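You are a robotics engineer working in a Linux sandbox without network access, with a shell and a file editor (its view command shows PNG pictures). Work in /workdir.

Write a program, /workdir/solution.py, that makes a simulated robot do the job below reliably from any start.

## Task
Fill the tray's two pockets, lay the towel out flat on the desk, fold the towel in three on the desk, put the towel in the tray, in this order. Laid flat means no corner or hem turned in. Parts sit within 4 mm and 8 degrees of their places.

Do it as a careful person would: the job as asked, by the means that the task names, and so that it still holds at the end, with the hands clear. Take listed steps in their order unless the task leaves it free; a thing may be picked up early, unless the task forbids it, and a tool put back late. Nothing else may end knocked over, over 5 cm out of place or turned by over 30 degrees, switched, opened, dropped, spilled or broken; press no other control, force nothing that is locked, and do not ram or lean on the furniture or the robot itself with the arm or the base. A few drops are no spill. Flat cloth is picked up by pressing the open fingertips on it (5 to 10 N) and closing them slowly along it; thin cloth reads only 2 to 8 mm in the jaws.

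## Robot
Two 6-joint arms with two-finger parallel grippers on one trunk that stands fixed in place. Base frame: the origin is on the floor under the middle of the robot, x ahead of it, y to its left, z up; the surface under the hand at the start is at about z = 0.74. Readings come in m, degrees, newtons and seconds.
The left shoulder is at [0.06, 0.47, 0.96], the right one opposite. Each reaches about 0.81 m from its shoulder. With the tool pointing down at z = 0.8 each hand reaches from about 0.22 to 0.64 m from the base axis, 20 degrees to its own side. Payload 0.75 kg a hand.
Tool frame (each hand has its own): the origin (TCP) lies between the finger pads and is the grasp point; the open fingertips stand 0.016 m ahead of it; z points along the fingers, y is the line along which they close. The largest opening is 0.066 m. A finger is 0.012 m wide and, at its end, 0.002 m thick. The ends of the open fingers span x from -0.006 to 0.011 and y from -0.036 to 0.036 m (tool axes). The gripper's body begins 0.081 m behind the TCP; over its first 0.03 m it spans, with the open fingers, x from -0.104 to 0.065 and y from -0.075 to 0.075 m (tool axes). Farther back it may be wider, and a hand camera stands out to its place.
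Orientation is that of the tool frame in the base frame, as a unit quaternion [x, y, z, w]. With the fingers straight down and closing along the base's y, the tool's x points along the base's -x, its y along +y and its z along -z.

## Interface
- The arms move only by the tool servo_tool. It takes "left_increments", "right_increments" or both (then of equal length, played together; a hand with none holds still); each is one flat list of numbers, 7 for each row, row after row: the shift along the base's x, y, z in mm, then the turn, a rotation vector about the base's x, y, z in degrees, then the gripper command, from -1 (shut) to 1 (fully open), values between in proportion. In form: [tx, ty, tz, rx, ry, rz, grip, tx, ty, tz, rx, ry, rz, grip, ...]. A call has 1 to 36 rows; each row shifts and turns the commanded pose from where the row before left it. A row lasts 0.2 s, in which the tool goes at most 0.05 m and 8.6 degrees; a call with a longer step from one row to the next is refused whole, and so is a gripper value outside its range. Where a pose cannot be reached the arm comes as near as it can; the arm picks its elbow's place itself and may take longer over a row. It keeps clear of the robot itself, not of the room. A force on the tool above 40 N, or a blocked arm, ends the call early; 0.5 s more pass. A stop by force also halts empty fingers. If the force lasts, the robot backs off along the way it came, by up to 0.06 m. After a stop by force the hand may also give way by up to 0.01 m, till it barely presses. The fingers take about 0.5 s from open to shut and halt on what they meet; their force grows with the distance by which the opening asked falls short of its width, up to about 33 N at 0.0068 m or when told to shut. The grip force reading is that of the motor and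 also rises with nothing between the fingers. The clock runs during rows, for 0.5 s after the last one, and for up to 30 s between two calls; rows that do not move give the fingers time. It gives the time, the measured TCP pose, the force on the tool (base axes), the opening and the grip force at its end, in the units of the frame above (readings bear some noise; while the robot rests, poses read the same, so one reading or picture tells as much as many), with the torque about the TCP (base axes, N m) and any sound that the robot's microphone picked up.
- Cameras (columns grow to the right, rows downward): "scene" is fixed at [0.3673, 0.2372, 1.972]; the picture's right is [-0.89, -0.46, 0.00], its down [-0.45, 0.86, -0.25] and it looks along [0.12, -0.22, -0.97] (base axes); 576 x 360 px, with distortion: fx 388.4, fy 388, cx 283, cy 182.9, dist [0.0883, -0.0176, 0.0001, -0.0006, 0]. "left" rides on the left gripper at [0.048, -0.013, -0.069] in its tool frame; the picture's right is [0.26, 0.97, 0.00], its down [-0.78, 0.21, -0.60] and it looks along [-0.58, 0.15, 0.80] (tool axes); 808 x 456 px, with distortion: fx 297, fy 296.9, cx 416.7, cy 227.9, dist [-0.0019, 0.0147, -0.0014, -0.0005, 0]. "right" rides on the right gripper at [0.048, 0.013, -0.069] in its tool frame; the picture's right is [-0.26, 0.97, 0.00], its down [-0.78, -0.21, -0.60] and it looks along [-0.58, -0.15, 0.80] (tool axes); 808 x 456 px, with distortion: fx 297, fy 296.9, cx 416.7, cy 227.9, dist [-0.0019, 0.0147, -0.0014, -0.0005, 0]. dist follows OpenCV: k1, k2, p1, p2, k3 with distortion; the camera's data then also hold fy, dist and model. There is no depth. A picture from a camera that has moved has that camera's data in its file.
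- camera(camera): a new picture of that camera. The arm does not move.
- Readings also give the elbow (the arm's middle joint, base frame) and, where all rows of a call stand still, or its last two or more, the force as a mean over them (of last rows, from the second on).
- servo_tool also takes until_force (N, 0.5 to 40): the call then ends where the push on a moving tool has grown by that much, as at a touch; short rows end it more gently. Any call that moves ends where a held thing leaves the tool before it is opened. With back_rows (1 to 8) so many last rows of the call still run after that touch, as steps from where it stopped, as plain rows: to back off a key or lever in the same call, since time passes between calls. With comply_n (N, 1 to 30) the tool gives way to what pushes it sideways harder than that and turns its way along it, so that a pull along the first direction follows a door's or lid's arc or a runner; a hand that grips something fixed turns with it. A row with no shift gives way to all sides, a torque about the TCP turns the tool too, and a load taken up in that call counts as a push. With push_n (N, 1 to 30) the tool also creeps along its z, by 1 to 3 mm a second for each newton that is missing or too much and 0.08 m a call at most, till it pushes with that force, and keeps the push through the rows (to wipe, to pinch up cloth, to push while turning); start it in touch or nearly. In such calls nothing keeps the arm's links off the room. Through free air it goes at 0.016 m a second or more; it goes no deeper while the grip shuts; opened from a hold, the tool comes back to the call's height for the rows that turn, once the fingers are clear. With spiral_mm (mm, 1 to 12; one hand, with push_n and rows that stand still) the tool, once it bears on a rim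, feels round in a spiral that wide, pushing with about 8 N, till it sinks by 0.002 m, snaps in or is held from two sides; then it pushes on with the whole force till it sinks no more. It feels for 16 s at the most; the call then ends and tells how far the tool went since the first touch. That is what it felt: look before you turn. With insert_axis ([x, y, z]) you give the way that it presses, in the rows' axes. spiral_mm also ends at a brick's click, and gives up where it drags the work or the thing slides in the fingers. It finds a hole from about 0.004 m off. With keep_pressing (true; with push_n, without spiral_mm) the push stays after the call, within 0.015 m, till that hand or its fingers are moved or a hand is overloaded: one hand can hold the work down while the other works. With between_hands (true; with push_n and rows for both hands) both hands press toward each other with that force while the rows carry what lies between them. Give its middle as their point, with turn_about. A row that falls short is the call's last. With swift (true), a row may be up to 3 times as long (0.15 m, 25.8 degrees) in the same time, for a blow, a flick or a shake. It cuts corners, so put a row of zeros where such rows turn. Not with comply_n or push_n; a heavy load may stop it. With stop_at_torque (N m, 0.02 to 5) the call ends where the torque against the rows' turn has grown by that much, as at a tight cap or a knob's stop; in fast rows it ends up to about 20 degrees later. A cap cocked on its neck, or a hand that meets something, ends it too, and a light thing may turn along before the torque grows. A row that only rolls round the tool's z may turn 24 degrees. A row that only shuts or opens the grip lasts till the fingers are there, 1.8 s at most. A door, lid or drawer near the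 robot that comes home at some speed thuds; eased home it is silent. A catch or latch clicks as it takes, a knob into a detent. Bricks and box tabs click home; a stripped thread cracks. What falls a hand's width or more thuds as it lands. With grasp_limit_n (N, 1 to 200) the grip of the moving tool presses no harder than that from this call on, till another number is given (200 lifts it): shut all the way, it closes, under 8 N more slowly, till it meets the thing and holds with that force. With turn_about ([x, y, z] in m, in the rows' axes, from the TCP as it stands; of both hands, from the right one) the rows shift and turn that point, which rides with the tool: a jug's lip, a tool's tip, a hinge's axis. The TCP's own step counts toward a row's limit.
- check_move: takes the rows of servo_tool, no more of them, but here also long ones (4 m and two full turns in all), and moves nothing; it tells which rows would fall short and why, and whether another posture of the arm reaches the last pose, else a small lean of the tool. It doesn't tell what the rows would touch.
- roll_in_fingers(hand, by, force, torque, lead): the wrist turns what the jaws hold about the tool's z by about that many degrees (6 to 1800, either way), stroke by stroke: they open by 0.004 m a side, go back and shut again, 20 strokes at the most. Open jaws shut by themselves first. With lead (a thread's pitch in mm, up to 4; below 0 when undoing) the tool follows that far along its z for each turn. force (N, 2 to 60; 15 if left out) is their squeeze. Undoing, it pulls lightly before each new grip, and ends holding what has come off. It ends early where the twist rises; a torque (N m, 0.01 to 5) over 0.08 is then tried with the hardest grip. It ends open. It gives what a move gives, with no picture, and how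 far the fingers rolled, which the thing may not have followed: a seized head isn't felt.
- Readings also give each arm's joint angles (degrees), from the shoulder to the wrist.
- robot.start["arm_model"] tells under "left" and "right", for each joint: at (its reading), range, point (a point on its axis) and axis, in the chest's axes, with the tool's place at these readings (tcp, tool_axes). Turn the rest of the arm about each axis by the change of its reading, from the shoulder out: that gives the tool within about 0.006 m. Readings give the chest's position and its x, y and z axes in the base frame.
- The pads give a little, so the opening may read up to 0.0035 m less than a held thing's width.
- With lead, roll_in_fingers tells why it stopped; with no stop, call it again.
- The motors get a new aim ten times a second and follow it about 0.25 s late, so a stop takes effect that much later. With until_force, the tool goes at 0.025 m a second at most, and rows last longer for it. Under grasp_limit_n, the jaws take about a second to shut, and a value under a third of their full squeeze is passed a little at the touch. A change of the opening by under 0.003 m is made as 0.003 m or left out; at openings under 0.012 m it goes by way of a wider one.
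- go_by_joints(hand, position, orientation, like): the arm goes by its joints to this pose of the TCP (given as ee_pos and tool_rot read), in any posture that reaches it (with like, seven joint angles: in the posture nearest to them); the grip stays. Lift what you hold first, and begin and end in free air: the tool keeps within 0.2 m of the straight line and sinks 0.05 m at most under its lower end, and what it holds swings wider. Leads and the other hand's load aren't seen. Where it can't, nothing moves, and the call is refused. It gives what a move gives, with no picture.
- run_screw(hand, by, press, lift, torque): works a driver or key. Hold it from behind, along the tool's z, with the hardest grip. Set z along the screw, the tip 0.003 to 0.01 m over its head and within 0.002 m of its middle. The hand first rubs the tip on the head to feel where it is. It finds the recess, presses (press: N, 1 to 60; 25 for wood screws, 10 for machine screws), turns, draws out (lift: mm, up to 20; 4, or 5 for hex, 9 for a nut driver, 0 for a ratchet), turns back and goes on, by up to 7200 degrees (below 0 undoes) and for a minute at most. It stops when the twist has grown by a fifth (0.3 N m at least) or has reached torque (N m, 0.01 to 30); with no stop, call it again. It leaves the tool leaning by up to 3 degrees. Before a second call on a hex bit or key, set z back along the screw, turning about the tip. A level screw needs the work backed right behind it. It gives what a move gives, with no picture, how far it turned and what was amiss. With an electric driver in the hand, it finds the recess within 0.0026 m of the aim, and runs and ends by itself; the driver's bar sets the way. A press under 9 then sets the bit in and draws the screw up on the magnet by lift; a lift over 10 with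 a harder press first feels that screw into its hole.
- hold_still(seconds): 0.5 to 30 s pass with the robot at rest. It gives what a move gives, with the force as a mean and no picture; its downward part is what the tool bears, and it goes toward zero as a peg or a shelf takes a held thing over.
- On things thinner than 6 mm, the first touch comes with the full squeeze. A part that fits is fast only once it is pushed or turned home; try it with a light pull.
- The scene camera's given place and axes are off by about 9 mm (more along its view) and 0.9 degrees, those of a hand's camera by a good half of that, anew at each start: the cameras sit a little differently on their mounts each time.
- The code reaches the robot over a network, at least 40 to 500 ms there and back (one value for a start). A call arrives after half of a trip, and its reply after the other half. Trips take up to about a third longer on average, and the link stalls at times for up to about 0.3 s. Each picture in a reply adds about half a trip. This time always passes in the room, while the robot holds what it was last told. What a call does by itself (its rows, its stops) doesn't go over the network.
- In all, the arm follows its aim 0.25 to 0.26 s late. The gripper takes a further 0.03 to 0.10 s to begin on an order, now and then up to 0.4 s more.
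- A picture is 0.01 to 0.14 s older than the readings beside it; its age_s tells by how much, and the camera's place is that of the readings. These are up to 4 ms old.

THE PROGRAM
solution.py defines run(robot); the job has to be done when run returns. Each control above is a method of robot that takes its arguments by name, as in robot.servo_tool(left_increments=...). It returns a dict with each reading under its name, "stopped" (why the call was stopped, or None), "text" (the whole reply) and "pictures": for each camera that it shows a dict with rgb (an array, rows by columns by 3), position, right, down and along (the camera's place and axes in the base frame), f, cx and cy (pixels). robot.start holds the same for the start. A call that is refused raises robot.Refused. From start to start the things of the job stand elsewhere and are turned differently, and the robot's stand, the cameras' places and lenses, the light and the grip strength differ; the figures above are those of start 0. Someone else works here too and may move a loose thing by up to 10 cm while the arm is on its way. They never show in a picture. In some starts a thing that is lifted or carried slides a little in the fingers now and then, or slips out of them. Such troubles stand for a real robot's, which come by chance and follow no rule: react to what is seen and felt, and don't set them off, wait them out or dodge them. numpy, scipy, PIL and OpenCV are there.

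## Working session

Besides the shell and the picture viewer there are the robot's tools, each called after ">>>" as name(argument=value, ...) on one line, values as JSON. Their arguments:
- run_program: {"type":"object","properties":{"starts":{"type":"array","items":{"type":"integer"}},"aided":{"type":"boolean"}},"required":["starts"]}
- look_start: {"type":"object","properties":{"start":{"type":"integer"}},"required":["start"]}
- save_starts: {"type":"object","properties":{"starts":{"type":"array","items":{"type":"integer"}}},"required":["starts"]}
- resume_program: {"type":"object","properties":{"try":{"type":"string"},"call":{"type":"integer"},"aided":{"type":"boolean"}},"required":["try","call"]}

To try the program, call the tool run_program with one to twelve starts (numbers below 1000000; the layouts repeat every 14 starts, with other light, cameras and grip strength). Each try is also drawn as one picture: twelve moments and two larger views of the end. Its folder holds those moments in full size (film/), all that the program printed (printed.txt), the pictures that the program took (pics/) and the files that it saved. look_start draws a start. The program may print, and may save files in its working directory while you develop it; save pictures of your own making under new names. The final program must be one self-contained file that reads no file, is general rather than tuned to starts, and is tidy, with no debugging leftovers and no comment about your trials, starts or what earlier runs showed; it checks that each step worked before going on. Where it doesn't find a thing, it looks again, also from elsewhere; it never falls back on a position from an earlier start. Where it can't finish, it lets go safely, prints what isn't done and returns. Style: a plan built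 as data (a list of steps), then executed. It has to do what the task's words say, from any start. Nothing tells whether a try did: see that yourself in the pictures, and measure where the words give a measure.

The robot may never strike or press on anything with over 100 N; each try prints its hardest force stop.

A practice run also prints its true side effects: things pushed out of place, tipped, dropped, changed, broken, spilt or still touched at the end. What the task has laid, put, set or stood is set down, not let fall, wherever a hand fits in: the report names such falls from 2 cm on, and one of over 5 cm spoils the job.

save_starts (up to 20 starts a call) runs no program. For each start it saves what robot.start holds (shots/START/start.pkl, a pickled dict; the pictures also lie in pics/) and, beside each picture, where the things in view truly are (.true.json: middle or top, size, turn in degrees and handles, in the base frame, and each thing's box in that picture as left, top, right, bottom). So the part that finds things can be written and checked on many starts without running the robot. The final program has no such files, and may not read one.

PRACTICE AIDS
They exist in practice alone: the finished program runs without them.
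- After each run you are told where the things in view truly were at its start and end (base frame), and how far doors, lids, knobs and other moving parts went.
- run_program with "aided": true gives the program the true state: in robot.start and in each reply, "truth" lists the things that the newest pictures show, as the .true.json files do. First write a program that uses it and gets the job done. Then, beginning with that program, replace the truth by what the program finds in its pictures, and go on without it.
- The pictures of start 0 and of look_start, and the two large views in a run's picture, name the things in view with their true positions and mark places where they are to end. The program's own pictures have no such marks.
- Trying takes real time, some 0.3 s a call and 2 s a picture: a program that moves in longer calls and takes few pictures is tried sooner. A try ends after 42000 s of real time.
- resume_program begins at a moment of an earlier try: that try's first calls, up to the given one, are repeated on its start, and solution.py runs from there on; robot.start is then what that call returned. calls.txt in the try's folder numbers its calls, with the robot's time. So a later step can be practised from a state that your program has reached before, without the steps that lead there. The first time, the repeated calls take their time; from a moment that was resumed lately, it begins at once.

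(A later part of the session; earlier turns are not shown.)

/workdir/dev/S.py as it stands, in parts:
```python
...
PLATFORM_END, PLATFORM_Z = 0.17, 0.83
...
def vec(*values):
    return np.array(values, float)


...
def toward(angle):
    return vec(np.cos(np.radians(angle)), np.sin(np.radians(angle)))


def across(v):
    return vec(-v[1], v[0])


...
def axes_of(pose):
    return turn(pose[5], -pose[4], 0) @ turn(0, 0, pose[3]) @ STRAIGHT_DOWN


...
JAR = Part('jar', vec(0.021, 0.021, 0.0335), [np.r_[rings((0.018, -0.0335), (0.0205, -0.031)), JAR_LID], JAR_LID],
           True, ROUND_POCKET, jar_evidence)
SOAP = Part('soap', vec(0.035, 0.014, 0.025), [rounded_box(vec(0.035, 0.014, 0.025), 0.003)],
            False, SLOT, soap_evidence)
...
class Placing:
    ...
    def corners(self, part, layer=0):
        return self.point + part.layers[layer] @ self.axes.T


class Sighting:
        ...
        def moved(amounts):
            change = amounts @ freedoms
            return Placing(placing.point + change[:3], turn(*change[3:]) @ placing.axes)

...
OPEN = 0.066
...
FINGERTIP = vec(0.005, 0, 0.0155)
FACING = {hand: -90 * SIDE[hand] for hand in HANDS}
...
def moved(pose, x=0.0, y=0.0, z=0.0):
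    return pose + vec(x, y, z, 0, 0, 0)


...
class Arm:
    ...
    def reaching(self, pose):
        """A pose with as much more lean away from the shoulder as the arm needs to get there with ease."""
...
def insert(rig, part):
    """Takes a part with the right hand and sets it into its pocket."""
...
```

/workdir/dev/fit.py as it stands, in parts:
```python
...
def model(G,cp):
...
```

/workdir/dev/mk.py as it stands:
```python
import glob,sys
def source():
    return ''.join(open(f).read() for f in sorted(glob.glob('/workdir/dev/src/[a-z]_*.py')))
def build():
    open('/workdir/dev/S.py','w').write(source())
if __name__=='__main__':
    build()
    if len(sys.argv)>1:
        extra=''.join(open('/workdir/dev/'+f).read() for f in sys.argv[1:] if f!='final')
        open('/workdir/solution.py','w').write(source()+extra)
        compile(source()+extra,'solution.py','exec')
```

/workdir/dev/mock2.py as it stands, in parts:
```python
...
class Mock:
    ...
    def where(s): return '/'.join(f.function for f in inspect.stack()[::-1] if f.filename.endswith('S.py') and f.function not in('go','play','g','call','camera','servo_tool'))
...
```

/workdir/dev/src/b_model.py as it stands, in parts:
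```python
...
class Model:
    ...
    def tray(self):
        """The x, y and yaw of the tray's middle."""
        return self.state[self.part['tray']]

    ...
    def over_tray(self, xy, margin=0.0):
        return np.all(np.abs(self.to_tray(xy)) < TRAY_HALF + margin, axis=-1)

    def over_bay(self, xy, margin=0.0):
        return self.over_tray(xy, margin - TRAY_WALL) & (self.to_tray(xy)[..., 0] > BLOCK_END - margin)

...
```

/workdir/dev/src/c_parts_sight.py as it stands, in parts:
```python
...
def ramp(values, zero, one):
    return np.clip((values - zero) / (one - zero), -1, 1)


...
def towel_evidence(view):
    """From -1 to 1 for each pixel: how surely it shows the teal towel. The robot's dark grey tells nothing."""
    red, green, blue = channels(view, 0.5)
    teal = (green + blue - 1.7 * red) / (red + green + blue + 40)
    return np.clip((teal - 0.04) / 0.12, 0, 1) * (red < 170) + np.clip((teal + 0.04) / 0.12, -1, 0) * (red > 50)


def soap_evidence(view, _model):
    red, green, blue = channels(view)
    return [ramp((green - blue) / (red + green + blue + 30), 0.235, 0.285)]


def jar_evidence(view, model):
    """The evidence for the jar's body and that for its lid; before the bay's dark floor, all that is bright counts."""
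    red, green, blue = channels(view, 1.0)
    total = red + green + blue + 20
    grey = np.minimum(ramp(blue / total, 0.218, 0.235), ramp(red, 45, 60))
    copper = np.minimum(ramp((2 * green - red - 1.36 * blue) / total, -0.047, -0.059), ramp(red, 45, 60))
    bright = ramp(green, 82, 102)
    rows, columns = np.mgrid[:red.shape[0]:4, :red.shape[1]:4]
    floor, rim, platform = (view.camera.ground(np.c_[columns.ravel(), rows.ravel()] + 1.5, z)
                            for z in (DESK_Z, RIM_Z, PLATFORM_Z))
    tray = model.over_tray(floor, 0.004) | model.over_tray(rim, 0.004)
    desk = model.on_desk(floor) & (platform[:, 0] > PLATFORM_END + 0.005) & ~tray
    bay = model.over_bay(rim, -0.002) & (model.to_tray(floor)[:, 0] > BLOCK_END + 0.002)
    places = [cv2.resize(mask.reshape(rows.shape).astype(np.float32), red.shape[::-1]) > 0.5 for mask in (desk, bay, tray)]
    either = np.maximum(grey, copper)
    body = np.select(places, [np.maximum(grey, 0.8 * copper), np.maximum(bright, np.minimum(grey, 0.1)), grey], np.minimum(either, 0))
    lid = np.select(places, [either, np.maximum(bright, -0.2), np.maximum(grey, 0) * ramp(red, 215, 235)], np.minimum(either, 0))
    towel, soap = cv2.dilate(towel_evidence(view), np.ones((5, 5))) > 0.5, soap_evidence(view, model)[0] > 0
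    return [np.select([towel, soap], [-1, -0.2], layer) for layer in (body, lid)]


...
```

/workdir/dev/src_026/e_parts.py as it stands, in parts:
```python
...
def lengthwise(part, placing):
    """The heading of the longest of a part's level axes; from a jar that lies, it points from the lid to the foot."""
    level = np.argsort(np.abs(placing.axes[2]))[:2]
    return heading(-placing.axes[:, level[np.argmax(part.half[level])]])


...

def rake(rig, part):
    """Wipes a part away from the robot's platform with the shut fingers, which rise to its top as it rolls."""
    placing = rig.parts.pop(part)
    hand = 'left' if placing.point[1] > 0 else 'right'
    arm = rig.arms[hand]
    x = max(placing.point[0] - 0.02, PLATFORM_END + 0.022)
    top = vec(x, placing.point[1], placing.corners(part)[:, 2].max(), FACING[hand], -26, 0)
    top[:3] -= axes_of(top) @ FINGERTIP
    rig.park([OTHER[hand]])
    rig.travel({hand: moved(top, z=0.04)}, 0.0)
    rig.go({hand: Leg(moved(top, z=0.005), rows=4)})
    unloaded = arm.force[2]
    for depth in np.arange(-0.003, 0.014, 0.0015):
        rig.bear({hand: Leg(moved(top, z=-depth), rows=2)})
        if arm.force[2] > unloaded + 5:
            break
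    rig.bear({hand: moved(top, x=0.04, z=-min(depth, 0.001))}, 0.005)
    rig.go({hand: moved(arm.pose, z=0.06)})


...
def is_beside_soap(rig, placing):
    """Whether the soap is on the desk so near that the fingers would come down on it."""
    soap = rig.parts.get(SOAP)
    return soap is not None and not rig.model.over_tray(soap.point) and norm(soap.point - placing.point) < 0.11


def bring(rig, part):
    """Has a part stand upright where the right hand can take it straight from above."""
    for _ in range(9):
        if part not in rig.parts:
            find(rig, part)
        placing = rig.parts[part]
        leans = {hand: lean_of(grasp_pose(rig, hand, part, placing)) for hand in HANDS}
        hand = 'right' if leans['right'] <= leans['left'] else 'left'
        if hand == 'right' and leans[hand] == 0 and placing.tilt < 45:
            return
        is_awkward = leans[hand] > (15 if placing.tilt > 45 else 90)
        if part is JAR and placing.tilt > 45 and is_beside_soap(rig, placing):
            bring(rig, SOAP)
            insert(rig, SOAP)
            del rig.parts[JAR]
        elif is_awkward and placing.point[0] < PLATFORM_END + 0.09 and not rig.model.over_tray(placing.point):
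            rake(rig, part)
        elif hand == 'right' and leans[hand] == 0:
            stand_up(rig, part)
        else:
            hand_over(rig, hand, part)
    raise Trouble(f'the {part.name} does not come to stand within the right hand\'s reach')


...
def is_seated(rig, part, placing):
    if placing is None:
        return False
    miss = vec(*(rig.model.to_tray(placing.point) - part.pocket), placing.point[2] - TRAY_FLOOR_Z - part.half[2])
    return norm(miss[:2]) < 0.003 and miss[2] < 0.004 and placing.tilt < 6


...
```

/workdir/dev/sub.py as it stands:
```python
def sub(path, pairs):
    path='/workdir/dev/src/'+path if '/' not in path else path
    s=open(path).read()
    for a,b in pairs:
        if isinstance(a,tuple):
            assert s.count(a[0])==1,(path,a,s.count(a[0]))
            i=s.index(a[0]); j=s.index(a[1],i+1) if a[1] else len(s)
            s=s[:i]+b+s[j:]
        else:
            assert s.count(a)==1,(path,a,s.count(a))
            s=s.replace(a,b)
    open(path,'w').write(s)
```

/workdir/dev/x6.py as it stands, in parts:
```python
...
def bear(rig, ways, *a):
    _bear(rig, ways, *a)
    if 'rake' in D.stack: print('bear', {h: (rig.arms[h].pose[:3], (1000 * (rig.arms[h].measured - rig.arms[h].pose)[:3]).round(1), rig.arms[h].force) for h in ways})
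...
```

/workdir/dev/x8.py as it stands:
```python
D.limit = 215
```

View /workdir/dev/v.png

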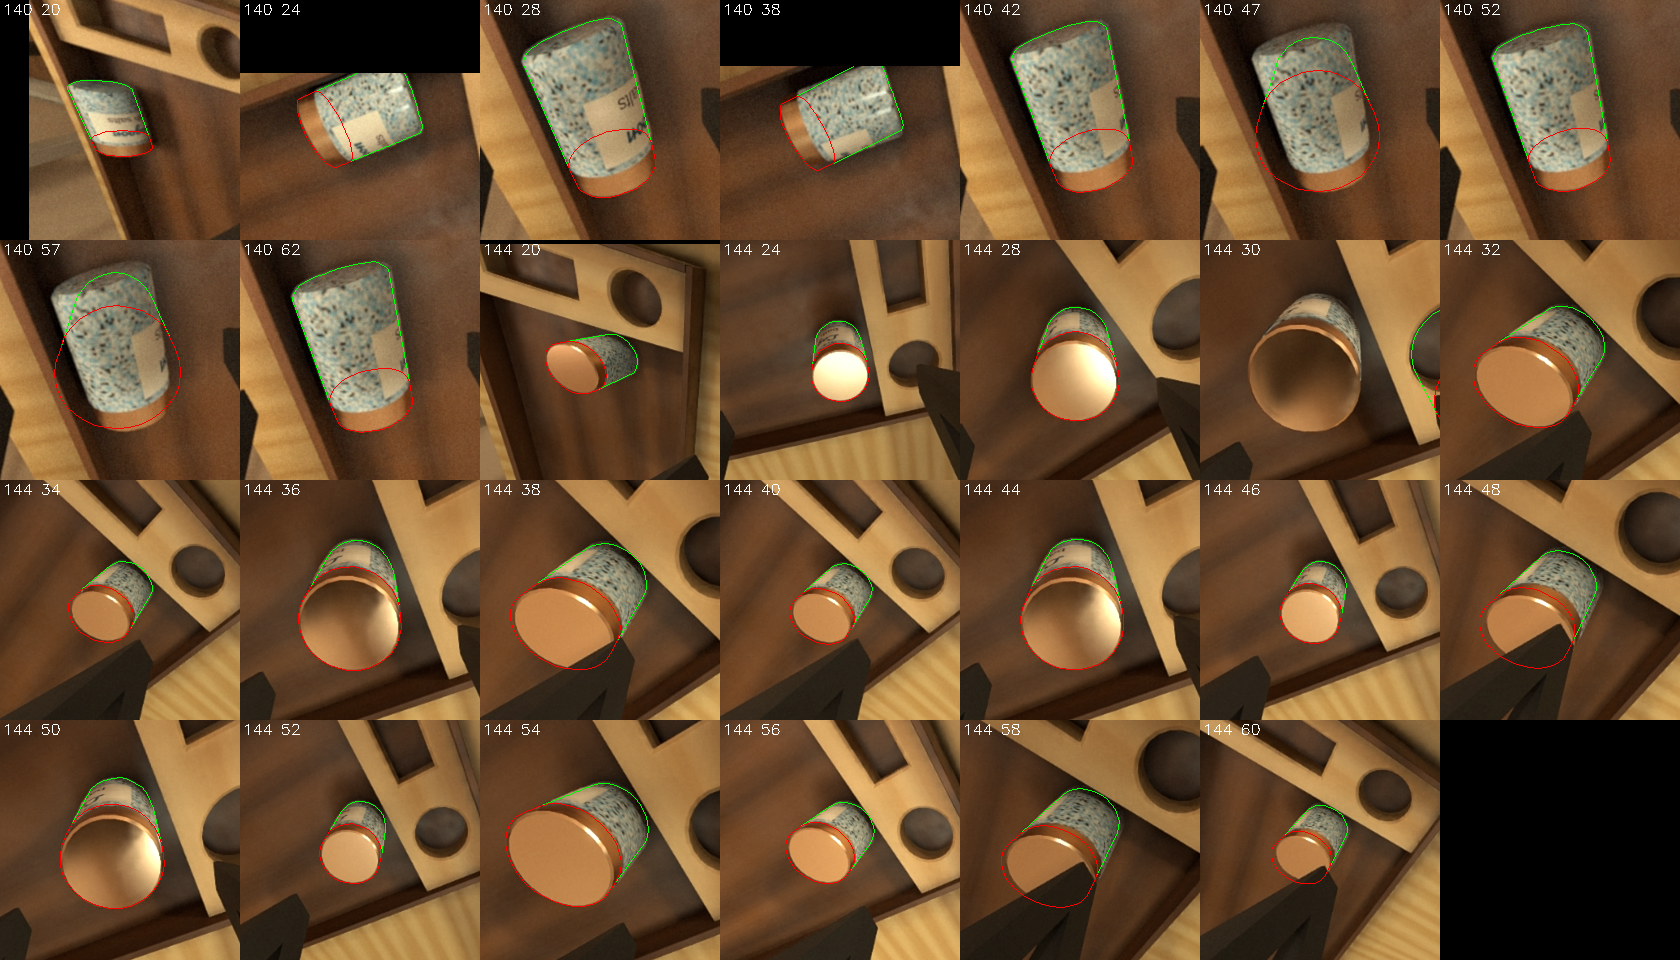

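```bash
cd /workdir && grep -H "< sight" runs/0{13,14,15,17,18,19,20,21,26}_start*/log.txt 2>/dev/null | grep -E "sup 0\.[34]" | grep -v start144 | cut -c6-190 | head -20
python3 - <<'EOF'
import sys; sys.path.insert(0,'dev')
from sub import sub
sub('c_parts_sight.py',[("""    body = np.select(places, [np.maximum(grey, 0.8 * copper), np.maximum(bright, np.minimum(grey, 0.1)), grey], np.minimum(either, 0))
    lid = np.select(places, [either, np.maximum(bright, -0.2), np.maximum(grey, 0) * ramp(red, 215, 235)], np.minimum(either, 0))
""","""    gleam = np.maximum(grey, 0) * ramp(red, 215, 235)
    body = np.select(places, [np.maximum(grey, 0.8 * copper), bright, grey], np.minimum(either, 0))
    lid = np.select(places, [either, np.where(gleam < 0, gleam, np.maximum(bright, -0.15)), gleam], np.minimum(either, 0))
""")])
EOF
python3 dev/t92.py 027_start140 028_start144 | cut -c10-
```

```text
013_start25/log.txt:  83.9 #56  < sight  jar right = P([ 293.1 -294.   776.2] tilt 1.7 yaw 90.0 sup 0.46) TRUE [ 283. -286.  779.] tilt 0 yaw -164.0 pocket off [-1.  1.] [2.9s]
014_start33/log.txt:  88.9 #61   < sight  jar right = P([ 288.  -288.   780.4] tilt 0.3 yaw 90.0 sup 0.42) TRUE [ 283. -286.  779.] tilt 0 yaw 157.0 pocket off [-1.  1.] [4.1s]
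014_start44/log.txt: 100.0 #52    < sight  jar right = P([ 290.1 -284.5  777.9] tilt 2.6 yaw 90.0 sup 0.38) TRUE [231. -67. 774.] tilt 0 yaw 77.0 [3.8s]
015_start47/log.txt: 458.1 #278 < sight  jar right = P([ 268.7 -271.7  774.9] tilt 1.7 yaw 90.0 sup 0.36) TRUE [ 284. -286.  778.] tilt 0 yaw 157.0 pocket off [-0.  1.] [3.2s]
015_start48/log.txt: 485.7 #275 < sight  jar right = P([ 291.  -289.8  775.7] tilt 3.0 yaw 90.0 sup 0.32) TRUE [ 285. -288.  778.] tilt 0 yaw 158.0 pocket off [ 1. -1.] [3.6s]
015_start49/log.txt: 112.9 #68   < sight  jar right = P([ 239.1 -285.8  779.1] tilt 1.7 yaw 90.0 sup 0.34) TRUE [ 233. -289.  779.] tilt 0 yaw 169.0 pocket off [ 0. -2.] [3.7s]
015_start49/log.txt: 312.5 #111   < sight  jar right = P([ 238.3 -284.9  781.5] tilt 4.6 yaw 90.1 sup 0.40) TRUE [ 233. -289.  779.] tilt 0 yaw 169.0 pocket off [ 0. -2.] [3.5s]
015_start49/log.txt: 379.0 #122   < sight  jar right = P([ 176.8 -404.4  768.6] tilt 80.3 yaw -128.1 sup 0.49) TRUE [ 233. -289.  779.] tilt 0 yaw 169.0 pocket off [ 0. -2.] [4.9s]
015_start52/log.txt:  97.0 #63   < sight  jar right = P([ 281.3 -290.   780.9] tilt 1.2 yaw 90.0 sup 0.34) TRUE [ 283. -286.  779.] tilt 0 yaw 151.0 pocket off [-1.  1.] [3.8s]
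015_start52/log.txt: 152.0 #78   < sight  jar right = P([ 283.1 -289.5  779.7] tilt 0.4 yaw 90.0 sup 0.40) TRUE [ 283. -286.  779.] tilt 0 yaw 151.0 pocket off [-1.  1.] [3.9s]
015_start52/log.txt: 180.6 #90   < sight  jar right = P([ 279.5 -290.5  774.2] tilt 3.1 yaw 90.0 sup 0.32) TRUE [ 283. -286.  779.] tilt 0 yaw 151.0 pocket off [-1.  1.] [4.0s]
015_start52/log.txt: 229.8 #103   < sight  jar right = P([ 282.8 -289.7  780. ] tilt 0.7 yaw 90.0 sup 0.32) TRUE [ 283. -286.  779.] tilt 0 yaw 151.0 pocket off [-1.  1.] [3.3s]
015_start52/log.txt: 301.4 #125    < sight  jar right = P([ 282.6 -288.6  773.4] tilt 2.2 yaw 90.0 sup 0.30) TRUE [ 283. -286.  779.] tilt 0 yaw 151.0 pocket off [-1.  1.] [4.9s]
015_start52/log.txt: 322.1 #129    < sight  jar right = P([ 284.  -289.4  777.3] tilt 2.0 yaw 90.0 sup 0.32) TRUE [ 283. -286.  779.] tilt 0 yaw 151.0 pocket off [-1.  1.] [4.7s]
015_start52/log.txt: 421.0 #159    < sight  jar right = P([ 283.7 -289.8  778. ] tilt 2.7 yaw 90.0 sup 0.35) TRUE [ 283. -286.  779.] tilt 0 yaw 151.0 pocket off [-1.  1.] [3.9s]
140 20 find err [ 7.8 -6.2  0.1] tilt 76/90 head 23/-88 sup 0.78
140 24 find err [ 3.4 -1.5  0. ] tilt 90/90 head -3/-88 sup 0.75
140 28 pick err [18.9  0.7  0. ] tilt 90/90 head 5/-88 sup 0.71
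140 38 find err [-1.5 -1.2  0. ] tilt 90/90 head 2/91 sup 0.70
140 42 pick err [16.1  0.6  0. ] tilt 90/90 head 3/91 sup 0.68
140 47 pick err [-20.6  -1.    0. ] tilt 90/90 head -178/91 sup 0.68
140 52 pick err [18.6  0.6  0. ] tilt 90/90 head 3/91 sup 0.65
140 57 pick err [-21.3  -0.8   0. ] tilt 90/90 head -178/91 sup 0.68
140 62 pick err [-21.  -1.   0.] tilt 90/90 head -179/91 sup 0.68
144 20 find err [  7.5 -14.4  -0.5] tilt 0/0 head 0/34 sup 0.87
144 24 find err [ 1.4 -0.7 -0.5] tilt 0/0 head 0/34 sup 0.86
144 28 pick err [ 2.8 -1.7 -0.5] tilt 0/0 head 0/34 sup 0.90
144 30 pick err [-59.9  30.9   2. ] tilt 6/0 head 109/34 sup 0.39
144 32 pick err [ 6.4 -3.2 -0.5] tilt 0/0 head 0/34 sup 0.92
144 34 pick err [ 3.3 -3.2 -0.5] tilt 0/0 head 0/34 sup 0.95
144 36 pick err [13.6 26.1 -0.5] tilt 0/0 head 0/34 sup 0.64
144 38 pick err [ 5.4 -3.2 -0.5] tilt 0/0 head 0/34 sup 0.92
144 40 pick err [ 5.4 -1.9 -0.5] tilt 0/0 head 0/34 sup 0.95
144 44 pick err [ 2.1 -1.7 -0.5] tilt 0/0 head 0/34 sup 0.92
144 46 pick err [ 3.3 -0.9 -0.5] tilt 0/0 head 0/34 sup 0.94
144 48 pick err [ 8.3 -5.3 -0.5] tilt 0/0 head 0/34 sup 0.91
144 50 pick err [13.1 26.5 -0.5] tilt 0/0 head 0/34 sup 0.65
144 52 pick err [ 3.9 -0.5 -0.5] tilt 0/0 head 0/34 sup 0.93
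144 54 pick err [ 4.1 -2.5 -0.5] tilt 0/0 head 0/34 sup 0.93
144 56 pick err [ 4.5 -1.7 -0.5] tilt 0/0 head 0/34 sup 0.95
144 58 pick err [ 7.5 -5.1 -0.5] tilt 0/0 head 0/34 sup 0.87
144 60 pick err [ 7.  -4.5 -0.5] tilt 0/0 head 0/34 sup 0.94
```

```bash
cd /workdir && python3 - <<'EOF'
import sys; sys.path.insert(0,'dev')
from sub import sub
sub('c_parts_sight.py',[("""    gleam = np.maximum(grey, 0) * ramp(red, 215, 235)
    body = np.select(places, [np.maximum(grey, 0.8 * copper), bright, grey], np.minimum(either, 0))
    lid = np.select(places, [either, np.where(gleam < 0, gleam, np.maximum(bright, -0.15)), gleam], np.minimum(either, 0))
    towel, soap = cv2.dilate(towel_evidence(view), np.ones((5, 5))) > 0.5, soap_evidence(view, model)[0] > 0
""","""    body = np.select(places, [np.maximum(grey, 0.8 * copper), bright, grey], np.minimum(either, 0))
    lid = np.select(places, [either, np.maximum(bright, -0.2), np.maximum(grey, 0) * ramp(red, 215, 235)], np.minimum(either, 0))
    towel = cv2.dilate(cv2.erode(towel_evidence(view), np.ones((4, 4))), np.ones((8, 8))) > 0.5
    soap = soap_evidence(view, model)[0] > 0
""")])
EOF
python3 dev/t92.py 027_start140 028_start144 | cut -c10-
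```

```text
140 20 find err [ 4.6 -6.6  0. ] tilt 90/90 head 7/-88 sup 0.89
140 24 find err [-2.8 -1.1  0. ] tilt 90/90 head 3/-88 sup 0.98
140 28 pick err [-4.5 -0.9  0. ] tilt 90/90 head 3/-88 sup 0.93
140 38 find err [-3.8 -1.3  0. ] tilt 90/90 head 2/91 sup 0.98
140 42 pick err [-4.6 -0.4  0. ] tilt 90/90 head 2/91 sup 0.97
140 47 pick err [-2.8 -0.3  0. ] tilt 90/90 head 2/91 sup 0.96
140 52 pick err [-3.6 -0.6  0. ] tilt 90/90 head 2/91 sup 0.97
140 57 pick err [-3.3 -0.3  0. ] tilt 90/90 head 2/91 sup 0.97
140 62 pick err [-3.9 -0.5  0. ] tilt 90/90 head 2/91 sup 0.97
144 20 find err [  7.2 -13.8  -0.5] tilt 0/0 head 0/34 sup 0.87
144 24 find err [ 1.1 -0.7 -0.5] tilt 0/0 head 0/34 sup 0.91
144 28 pick err [ 1.7 -1.7 -0.5] tilt 0/0 head 0/34 sup 0.92
144 30 pick err [-59.9  30.8   2. ] tilt 6/0 head 109/34 sup 0.39
144 32 pick err [ 5.2 -3.1 -0.5] tilt 0/0 head 0/34 sup 0.93
144 34 pick err [ 3.  -3.1 -0.5] tilt 0/0 head 0/34 sup 0.95
144 36 pick err [ 2.3 -1.5 -0.5] tilt 0/0 head 0/34 sup 0.95
144 38 pick err [ 5.1 -3.  -0.5] tilt 0/0 head 0/34 sup 0.94
144 40 pick err [ 5.  -1.8 -0.5] tilt 0/0 head 0/34 sup 0.95
144 44 pick err [ 1.7 -1.9 -0.5] tilt 0/0 head 0/34 sup 0.95
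144 46 pick err [ 3.3 -0.9 -0.5] tilt 0/0 head 0/34 sup 0.94
144 48 pick err [ 8.1 -5.  -0.5] tilt 0/0 head 0/34 sup 0.91
144 50 pick err [ 1.5 -1.8 -0.5] tilt 0/0 head 0/34 sup 0.95
144 52 pick err [ 3.2 -0.7 -0.5] tilt 0/0 head 0/34 sup 0.93
144 54 pick err [ 4.1 -2.5 -0.5] tilt 0/0 head 0/34 sup 0.94
144 56 pick err [ 4.4 -1.6 -0.5] tilt 0/0 head 0/34 sup 0.95
144 58 pick err [ 7.5 -5.1 -0.5] tilt 0/0 head 0/34 sup 0.87
144 60 pick err [ 6.9 -4.4 -0.5] tilt 0/0 head 0/34 sup 0.94
```

```bash
cd /workdir && python3 - <<'EOF'
import sys; sys.path.insert(0,'dev')
from sub import sub
sub('c_parts_sight.py',[("""    bright = ramp(green, 82, 102)
""","""    bright = np.maximum(ramp(green, 82, 102), np.minimum(grey, 0.1))
""")])
sub('e_parts.py',[("""    if placing is None:
        return False
    miss""","""    if placing is None or placing.support < 0.45:
        return False
    miss""")])
EOF
python3 dev/t92.py 027_start140 028_start144 | cut -c10- | awk '{printf "%s | ", $0; if (NR%2==0) print ""}'
```

```text
140 20 find err [ 0.6 -5.8  0. ] tilt 90/90 head 3/-88 sup 0.97 | 140 24 find err [-3.1 -0.7  0. ] tilt 90/90 head 1/-88 sup 0.98 | 
140 28 pick err [-4.6 -1.   0. ] tilt 90/90 head 3/-88 sup 0.94 | 140 38 find err [-3.9 -1.4  0. ] tilt 90/90 head 3/91 sup 0.99 | 
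140 42 pick err [-4.8 -0.4  0. ] tilt 90/90 head 2/91 sup 0.98 | 140 47 pick err [-4.7 -0.5  0. ] tilt 90/90 head 3/91 sup 0.99 | 
140 52 pick err [-5.1 -0.6  0. ] tilt 90/90 head 3/91 sup 0.99 | 140 57 pick err [-4.8 -0.2  0. ] tilt 90/90 head 3/91 sup 0.98 | 
140 62 pick err [-4.6 -0.4  0. ] tilt 90/90 head 2/91 sup 0.99 | 144 20 find err [ 2.5 -3.3 -0.5] tilt 0/0 head 0/34 sup 0.96 | 
144 24 find err [ 1.1 -1.4 -0.5] tilt 0/0 head 0/34 sup 0.96 | 144 28 pick err [ 1.2 -2.  -0.5] tilt 0/0 head 0/34 sup 0.93 | 
144 30 pick err [-59.8  30.8   2. ] tilt 6/0 head 109/34 sup 0.39 | 144 32 pick err [ 4.2 -2.7 -0.5] tilt 0/0 head 0/34 sup 0.95 | 
144 34 pick err [ 1.5 -3.2 -0.5] tilt 0/0 head 0/34 sup 0.96 | 144 36 pick err [ 2.2 -1.5 -0.5] tilt 0/0 head 0/34 sup 0.96 | 
144 38 pick err [ 3.3 -2.9 -0.5] tilt 0/0 head 0/34 sup 0.95 | 144 40 pick err [ 3.5 -1.9 -0.5] tilt 0/0 head 0/34 sup 0.96 | 
144 44 pick err [ 1.4 -2.2 -0.5] tilt 0/0 head 0/34 sup 0.96 | 144 46 pick err [ 2.3 -1.5 -0.5] tilt 0/0 head 0/34 sup 0.96 | 
144 48 pick err [ 6.6 -4.7 -0.5] tilt 0/0 head 0/34 sup 0.93 | 144 50 pick err [ 1.2 -2.4 -0.5] tilt 0/0 head 0/34 sup 0.96 | 
144 52 pick err [ 2.4 -1.3 -0.5] tilt 0/0 head 0/34 sup 0.96 | 144 54 pick err [ 3.6 -2.6 -0.5] tilt 0/0 head 0/34 sup 0.96 | 
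144 56 pick err [ 3.3 -1.9 -0.5] tilt 0/0 head 0/34 sup 0.96 | 144 58 pick err [ 4.7 -3.9 -0.5] tilt 0/0 head 0/34 sup 0.92 | 
144 60 pick err [ 4.9 -3.6 -0.5] tilt 0/0 head 0/34 sup 0.95 | 
```

```bash
cd /workdir && python3 - <<'EOF'
import sys; sys.path.insert(0,'dev')
from sub import sub
sub('e_parts.py',[('''def rake(rig, part):
    """Wipes a part away from the robot's platform with the shut fingers, which rise to its top as it rolls."""
    placing = rig.parts.pop(part)
    hand = 'left' if placing.point[1] > 0 else 'right'
    arm = rig.arms[hand]
    x = max(placing.point[0] - 0.02, PLATFORM_END + 0.022)
    top = vec(x, placing.point[1], placing.corners(part)[:, 2].max(), FACING[hand], -26, 0)
    top[:3] -= axes_of(top) @ FINGERTIP
''','''def rake(rig, part, direction, tilt):
    """Wipes a part away from what it lies against with the shut fingers, which rise to its top as it rolls."""
    placing = rig.parts.pop(part)
    hand = 'left' if placing.point[1] > 0 else 'right'
    arm, (x, y) = rig.arms[hand], placing.point[:2] - 0.012 * direction
    top = arm.reaching(vec(max(x, PLATFORM_END + 0.022), y, placing.corners(part)[:, 2].max(), FACING[hand], tilt, 0))
    top[:3] -= axes_of(top) @ FINGERTIP
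'''),
('''    rig.bear({hand: moved(top, x=0.04, z=-min(depth, 0.001))}, 0.005)
''','''    rig.bear({hand: moved(top, *(0.04 * direction), -min(depth, 0.001))}, 0.005)
'''),
('''def bring(rig, part):
''','''def way_off_wall(model, part, placing):
    """For a part that lies in the bay with no room for a finger beside it, the direction toward the middle; else None."""
    side, point = across(toward(lengthwise(part, placing))), placing.point[:2]
    if model.over_bay(point) and not model.over_bay(point + np.outer((-1, 1), OPEN / 2 * side), -0.012).all():
        return side * np.sign(side @ (model.tray[:2] - point))
    return None


def bring(rig, part):
'''),
('''        is_awkward = leans[hand] > (15 if placing.tilt > 45 else 90)
        if part is JAR and placing.tilt > 45 and is_beside_soap(rig, placing):
            bring(rig, SOAP)
            insert(rig, SOAP)
            del rig.parts[JAR]
        elif is_awkward and placing.point[0] < PLATFORM_END + 0.09 and not rig.model.over_tray(placing.point):
            rake(rig, part)
''','''        is_awkward, off_wall = leans[hand] > (15 if placing.tilt > 45 else 90), way_off_wall(rig.model, part, placing)
        if part is JAR and placing.tilt > 45 and is_beside_soap(rig, placing):
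            bring(rig, SOAP)
            insert(rig, SOAP)
            del rig.parts[JAR]
        elif off_wall is not None:
            rake(rig, part, off_wall, 0)
        elif is_awkward and placing.point[0] < PLATFORM_END + 0.09 and not rig.model.over_tray(placing.point):
            rake(rig, part, vec(1, 0), -26)
''')])
EOF
echo "D.limit = 420" > dev/x8.py; python3 dev/mk.py dbg.py resumed.py x6.py x8.py
```

```text
(no output)
```

>>> resume_program(try="026_start140", call=46, aided=true)

```text
start 140: the program ran to its end; ended at 245 s after 108 calls; force stops 0; side effects: none; picture: runs/029_start140/film.png
truly, at the start (base frame, m): bath salts jar middle [0.303, 0.163, 0.773], turned 178.0 degrees; wrapped soap middle [0.385, 0.344, 0.765], turned -104.0 degrees; towel middle [0.63, 0.278, 0.761], its own corners [[0.619, 0.344, 0.743], [0.543, 0.234, 0.743], [0.751, 0.171, 0.743], [0.646, 0.396, 0.76]], 29% lying open; desk top [0.549, -0.04, 0.74], turned -90.0 degrees; tray top [0.528, -0.385, 0.745], turned -90.0 degrees
truly, at the end (base frame, m): bath salts jar middle [0.334, -0.337, 0.779], turned -69.0 degrees; wrapped soap middle [0.385, 0.344, 0.765], turned -104.0 degrees; towel middle [0.63, 0.278, 0.761], its own corners [[0.619, 0.344, 0.743], [0.543, 0.234, 0.743], [0.751, 0.171, 0.743], [0.646, 0.396, 0.76]], 29% lying open; desk top [0.549, -0.04, 0.74], turned -90.0 degrees; tray top [0.528, -0.385, 0.745], turned -90.0 degrees; gift tray middle [0.495, -0.385, 0.757], turned -90.0 degrees
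```

```bash
cd /workdir; cut -c1-190 runs/029_start140/log.txt | grep -v "bear\|settle" | head -50; ls runs | tail -3
```

```text
   0.0 #0 > survey 
  99.8 #17 < survey = None tray [ 0.492 -0.385  0.015] desk [[ 0.248 -0.535]
 [ 0.843  0.456]] TRUE ([0.495, -0.385, 0.757], -90.0) 
  99.8 #17 > bring  jar
  99.8 #17  > find  jar
 103.8 #21   < sight  jar left = None TRUE [ 434. -455.  766.] tilt 90 yaw -88.0 pocket off [ 100. -118.] [0.6s]
 103.8 #21   < sight  jar right = None TRUE [ 434. -455.  766.] tilt 90 yaw -88.0 pocket off [ 100. -118.] [0.3s]
 108.9 #25   < sight  jar left = None TRUE [ 434. -455.  766.] tilt 90 yaw -88.0 pocket off [ 100. -118.] [0.7s]
 108.9 #25   < sight  jar right = P([ 431.2 -455.9  766. ] tilt 90.0 yaw 1.1 sup 0.98) TRUE [ 434. -455.  766.] tilt 90 yaw -88.0 pocket off [ 100. -118.] [1.1s]
 108.9 #25  > rake  jar [-0.019  1.   ] 0
 128.0 #36  > find  jar
 131.8 #40   < sight  jar left = None TRUE [ 434. -447.  766.] tilt 90 yaw 92.0 pocket off [ 100. -110.] [0.8s]
 131.8 #40   < sight  jar right = P([ 431.9 -448.4  766. ] tilt 90.0 yaw 2.8 sup 0.99) TRUE [ 434. -447.  766.] tilt 90 yaw 92.0 pocket off [ 100. -110.] [1.0s]
 131.8 #40  > rake  jar [-0.049  0.999] 0
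 150.8 #51  > find  jar
 156.5 #55   < sight  jar left = None TRUE [ 433. -430.  766.] tilt 90 yaw 92.0 pocket off [ 99. -93.] [0.3s]
 156.5 #55   < sight  jar right = P([ 428.5 -431.9  766. ] tilt 90.0 yaw 1.8 sup 0.98) TRUE [ 433. -430.  766.] tilt 90 yaw 92.0 pocket off [ 99. -93.] [0.6s]
 156.5 #55  > stand_up  jar
 162.2 #56   > pick  right jar
 165.6 #58    < sight  jar right = P([ 429.5 -430.7  766. ] tilt 90.0 yaw 1.3 sup 0.90) TRUE [ 433. -430.  766.] tilt 90 yaw 92.0 pocket off [ 99. -93.] [2.0s]
 172.6 #61   < pick = P([ 2.2  0.  -0. ] tilt 90.0 yaw 99.4 sup 0.00)  
 172.6 #61   > set_down  right jar P([ 2.2  0.  -0. ] tilt 90.0 yaw 99.4 sup 0.00) [ 0.4  -0.09] 148.180 0
 183.7 #65  > stand_up  jar
 183.7 #65   > pick  right jar 42.000
 190.1 #67    < sight  jar right = P([406.2 -87.7 761. ] tilt 90.0 yaw -33.1 sup 0.89) TRUE [406. -88. 761.] tilt 90 yaw -122.0 [0.6s]
 196.2 #70   < pick = P([ 3.8  0.  -0.5] tilt 48.0 yaw 0.7 sup 0.00)  
 199.6 #71   > set_down  right jar P([ 3.8  0.  -0.5] tilt 48.0 yaw 0.7 sup 0.00) [ 0.4  -0.09] -33.076 -48.000
 205.1 #75 > insert  jar
 205.1 #75  > pick  right jar
 209.1 #77   < sight  jar right = P([399.1 -91.2 773.5] tilt 0.0 yaw 0.0 sup 0.98) TRUE [401. -91. 774.] tilt 0 yaw -76.0 [0.4s]
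 219.2 #84  < pick = P([ 2.2  0.  14.7] tilt 0.2 yaw -131.7 sup 0.00)  
 221.4 #86  < regard_grip  jar P([ 2.2  0.  14.7] tilt 0.2 yaw -131.7 sup 0.00) = (P([ 2.9  0.  13.2] tilt 0.6 yaw -131.7 sup 0.00), right) room P([ 380.4 -227.4  796.5] tilt 1.3 yaw 6.9 sup
 225.2 #89  < regard_grip  jar P([ 2.9  0.  13.2] tilt 0.6 yaw -131.7 sup 0.00) = (P([ 3.2 -0.1 12.9] tilt 0.8 yaw -131.7 sup 0.00), right) room P([ 377.6 -368.1  831.6] tilt 0.8 yaw 6.5 sup
 225.2 #89  < refit_tray  right (jar, P([ 377.6 -368.1  831.6] tilt 0.8 yaw 6.5 sup 0.00)) = True tray [ 0.492 -0.385  0.069] desk [[ 0.248 -0.535]
 [ 0.843  0.456]] TRUE ([0.495, -0.385, 0.757], -90.0) [0.1s]
 228.4 #92  < regard_grip  jar P([ 3.2 -0.1 12.9] tilt 0.8 yaw -131.7 sup 0.00) = (P([ 2.4 -0.1 18.6] tilt 1.1 yaw -131.7 sup 0.00), right) room P([ 330.8 -337.7  800.7] tilt 2.0 yaw 6.6 sup
 233.4 #97  < regard_grip  jar P([ 2.4 -0.1 18.6] tilt 1.1 yaw -131.7 sup 0.00) = (P([ 2.4 -0.  18.8] tilt 1.1 yaw -131.7 sup 0.00), right) room P([ 330.7 -338.5  804.4] tilt 0.1 yaw 6.7 sup
 241.5 #104  < sight  jar right = P([ 331.3 -337.7  778.5] tilt 0.0 yaw 90.1 sup 1.00) TRUE [ 334. -337.  779.] tilt 0 yaw -69.0 pocket off [ 0. -0.] [0.7s]
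 245.0 #105 Done.
027_start140
028_start144
029_start140
```

View /workdir/runs/029_start140/film.png

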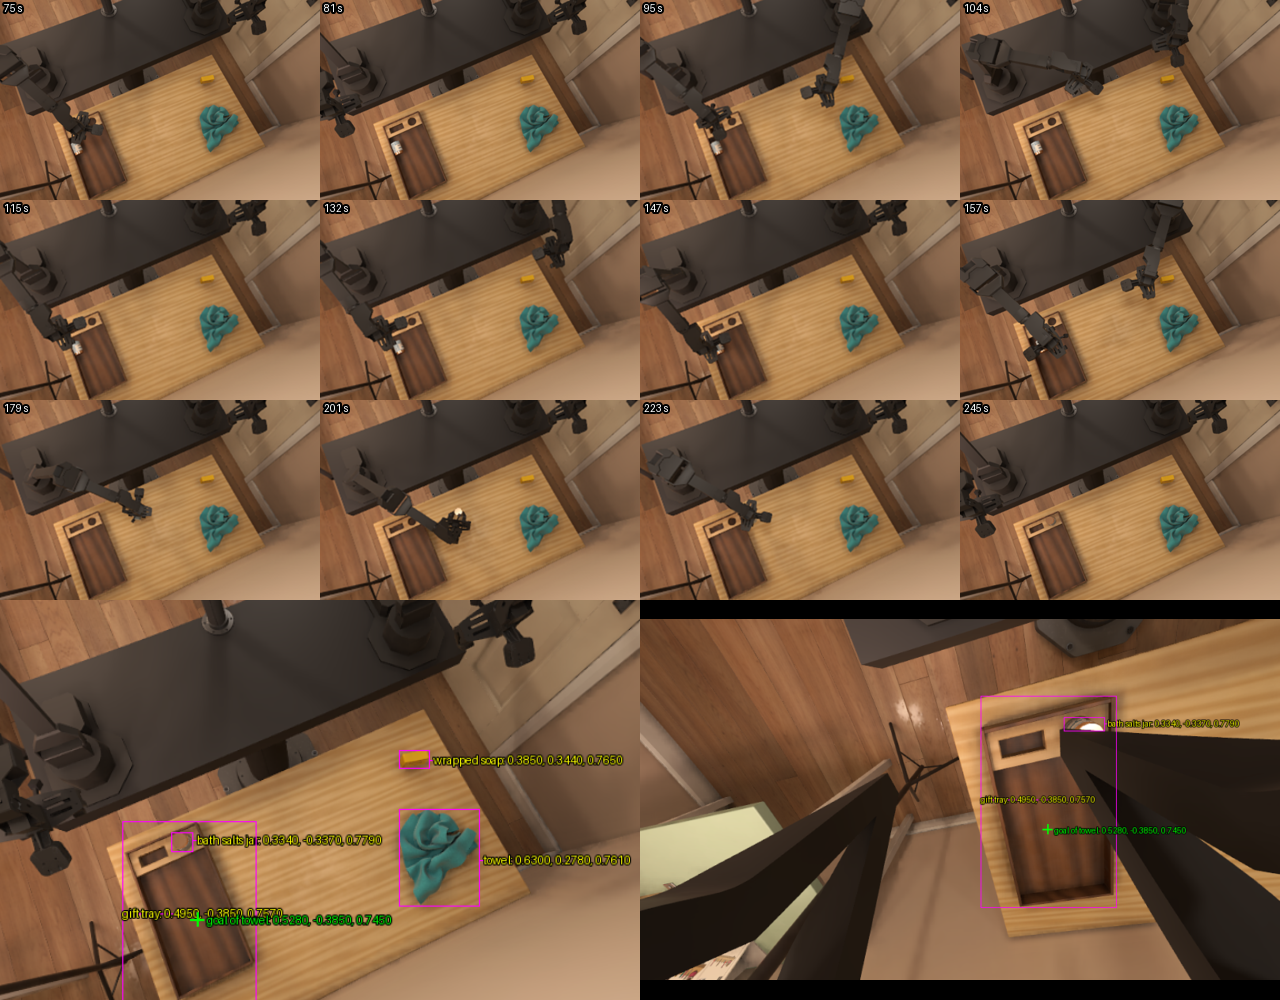

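```bash
cd /workdir && grep "regard_grip" runs/029_start140/log.txt | sed 's/.*room/room/' | cut -c1-170; grep "bear" runs/029_start140/log.txt | cut -c1-150; echo; for s in 142 143 145 146; do grep "regard_grip  jar" runs/026_start$s/log.txt | sed 's/.*room/room/' | cut -c1-150 | tail -4; done
```

```text
room P([ 380.4 -227.4  796.5] tilt 1.3 yaw 6.9 sup 0.00) est off [ 49.2 110. ] TRUE [ 383. -227.  795.] tilt 1 yaw -69.0 pocket off [ 49. 110.] [0.2s]
room P([ 377.6 -368.1  831.6] tilt 0.8 yaw 6.5 sup 0.00) est off [ 46.5 -30.7] TRUE [ 381. -367.  831.] tilt 0 yaw -69.0 pocket off [ 47. -30.] [0.2s]
room P([ 330.8 -337.7  800.7] tilt 2.0 yaw 6.6 sup 0.00) est off [-0.5  0. ] TRUE [ 334. -337.  800.] tilt 1 yaw -69.0 pocket off [ 0. -0.] [0.2s]
room P([ 330.7 -338.5  804.4] tilt 0.1 yaw 6.7 sup 0.00) est off [-0.6 -0.8] TRUE [ 334. -338.  804.] tilt 1 yaw -69.0 pocket off [ 0. -1.] [0.2s]
 119.5 #29   bear {'right': (array([ 0.431, -0.463,  0.805]), array([-0.5, -0.2, -0.2]), array([-2.7,  0.4,  2. ]))}
 120.5 #30   bear {'right': (array([ 0.431, -0.463,  0.804]), array([ 1.1, -0.1,  0.8]), array([0.2, 0.2, 2.5]))}
 121.5 #31   bear {'right': (array([ 0.431, -0.463,  0.802]), array([-0.6, -0. , -0.7]), array([1. , 0.5, 2.6]))}
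 122.5 #32   bear {'right': (array([ 0.431, -0.463,  0.801]), array([-0.5, -0.1, -0.3]), array([0.8, 0. , 4. ]))}
 123.5 #33   bear {'right': (array([ 0.431, -0.463,  0.799]), array([-0.5, -0.1,  1.1]), array([-0.4, -0.5,  6.5]))}
 124.5 #34   bear {'right': (array([ 0.431, -0.463,  0.798]), array([-0.4, -0.2,  2.5]), array([-0.6, -0.9, 11.5]))}
 127.0 #35   bear {'right': (array([ 0.431, -0.423,  0.801]), array([-0.5, -0.3,  1.1]), array([-3.9,  0.1, -1.7]))}
 142.3 #44   bear {'right': (array([ 0.433, -0.455,  0.805]), array([-0.2, -0.2, -1.2]), array([-3.1,  0.3,  1.6]))}
 143.4 #45   bear {'right': (array([ 0.433, -0.455,  0.804]), array([ 0.9, -0.8, -0.8]), array([-0.6, -0.9,  1.6]))}
 144.4 #46   bear {'right': (array([ 0.433, -0.455,  0.802]), array([ 0.8, -0.7, -1. ]), array([ 2. , -0.6,  3.2]))}
 145.4 #47   bear {'right': (array([ 0.433, -0.455,  0.801]), array([ 0.6, -0.7,  0.3]), array([ 0.7, -0.9,  2.4]))}
 146.4 #48   bear {'right': (array([ 0.433, -0.455,  0.799]), array([ 0.5, -0.6,  0.5]), array([ 0.9, -0.8,  5.1]))}
 147.4 #49   bear {'right': (array([ 0.433, -0.455,  0.798]), array([ 0.7, -0.6,  1.8]), array([0.6, 0.1, 9.3]))}
 149.8 #50   bear {'right': (array([ 0.431, -0.415,  0.801]), array([ 1.3, -0.8,  2. ]), array([-3.5, -0.9, -1.1]))}

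room P([ 341.5 -178.8  794.2] tilt 1.3 yaw 6.6 sup 0.00) est off [ 47.  107.8] TRUE [ 330. -180.  793.] tilt 1 yaw 15.0 [0.3s]
room P([ 342.8 -317.2  830.6] tilt 0.7 yaw 6.6 sup 0.00) est off [ 48.2 -30.7] TRUE [ 333. -317.  830.] tilt 1 yaw 15.0 pocket off [ 49. -30.] [0.2s]
room P([ 294.3 -286.2  805.4] tilt 0.4 yaw 6.8 sup 0.00) est off [-0.3  0.6] TRUE [ 284. -287.  805.] tilt 2 yaw 18.0 pocket off [-0.  0.] [0.3s]
room P([ 332.2 -165.2  777.8] tilt 4.6 yaw -7.3 sup 0.00) est off [ 51.1 116.9] TRUE [ 335. -169.  776.] tilt 5 yaw -109.0 [0.4s]
room P([ 329.5 -173.3  790.9] tilt 2.4 yaw -26.9 sup 0.00) est off [ 48.4 108.8] TRUE [ 332. -178.  790.] tilt 3 yaw -134.0 [0.4s]
room P([ 330.4 -312.7  832.6] tilt 0.8 yaw -27.3 sup 0.00) est off [ 48.9 -30.6] TRUE [ 333. -317.  832.] tilt 1 yaw -134.0 pocket off [ 49. -30.] [0.
room P([ 281.6 -281.4  800.5] tilt 0.7 yaw -27.5 sup 0.00) est off [-0.1  1. ] TRUE [ 285. -286.  800.] tilt 2 yaw -136.0 pocket off [1. 1.] [0.3s]
room P([ 338.5 -175.4  794.2] tilt 0.7 yaw -8.0 sup 0.00) est off [ 47.9 110. ] TRUE [ 331. -177.  796.] tilt 1 yaw 96.0 [0.3s]
room P([ 337.5 -314.2  831.4] tilt 0.2 yaw -8.1 sup 0.00) est off [ 46.9 -28.8] TRUE [ 331. -315.  833.] tilt 1 yaw 91.0 pocket off [ 47. -28.] [0.3s]
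room P([ 290.4 -286.4  805.5] tilt 0.7 yaw -7.9 sup 0.00) est off [-0.2 -0.3] TRUE [ 283. -287.  806.] tilt 1 yaw 91.0 pocket off [-1.  0.] [0.2s]
room P([ 329.8 -167.8  795.7] tilt 0.5 yaw -7.0 sup 0.00) est off [ 46.1 112.4] TRUE [ 329. -174.  796.] tilt 1 yaw 163.0 [0.5s]
room P([ 330.3 -170.9  786.5] tilt 0.1 yaw 7.2 sup 0.00) est off [ 46.5 109.3] TRUE [ 331. -177.  786.] tilt 0 yaw 170.0 [0.3s]
room P([ 332.8 -309.7  831. ] tilt 1.4 yaw 6.8 sup 0.00) est off [ 48.9 -29.6] TRUE [ 333. -316.  831.] tilt 0 yaw 170.0 pocket off [ 49. -29.] [0.3s]
room P([ 283.5 -280.3  808.1] tilt 0.4 yaw 7.5 sup 0.00) est off [-0.5  0.1] TRUE [ 283. -287.  808.] tilt 2 yaw 170.0 pocket off [-1.  0.] [0.3s]
```

```bash
cd /workdir && python3 - <<'EOF'
import sys; sys.path.insert(0,'dev')
from sub import sub
sub('e_parts.py',[("-min(depth, 0.001))}, 0.005)","-min(depth, 0.0025))}, 0.005)")])
EOF
python3 dev/mk.py dbg.py x7.py
```

```text
(no output)
```

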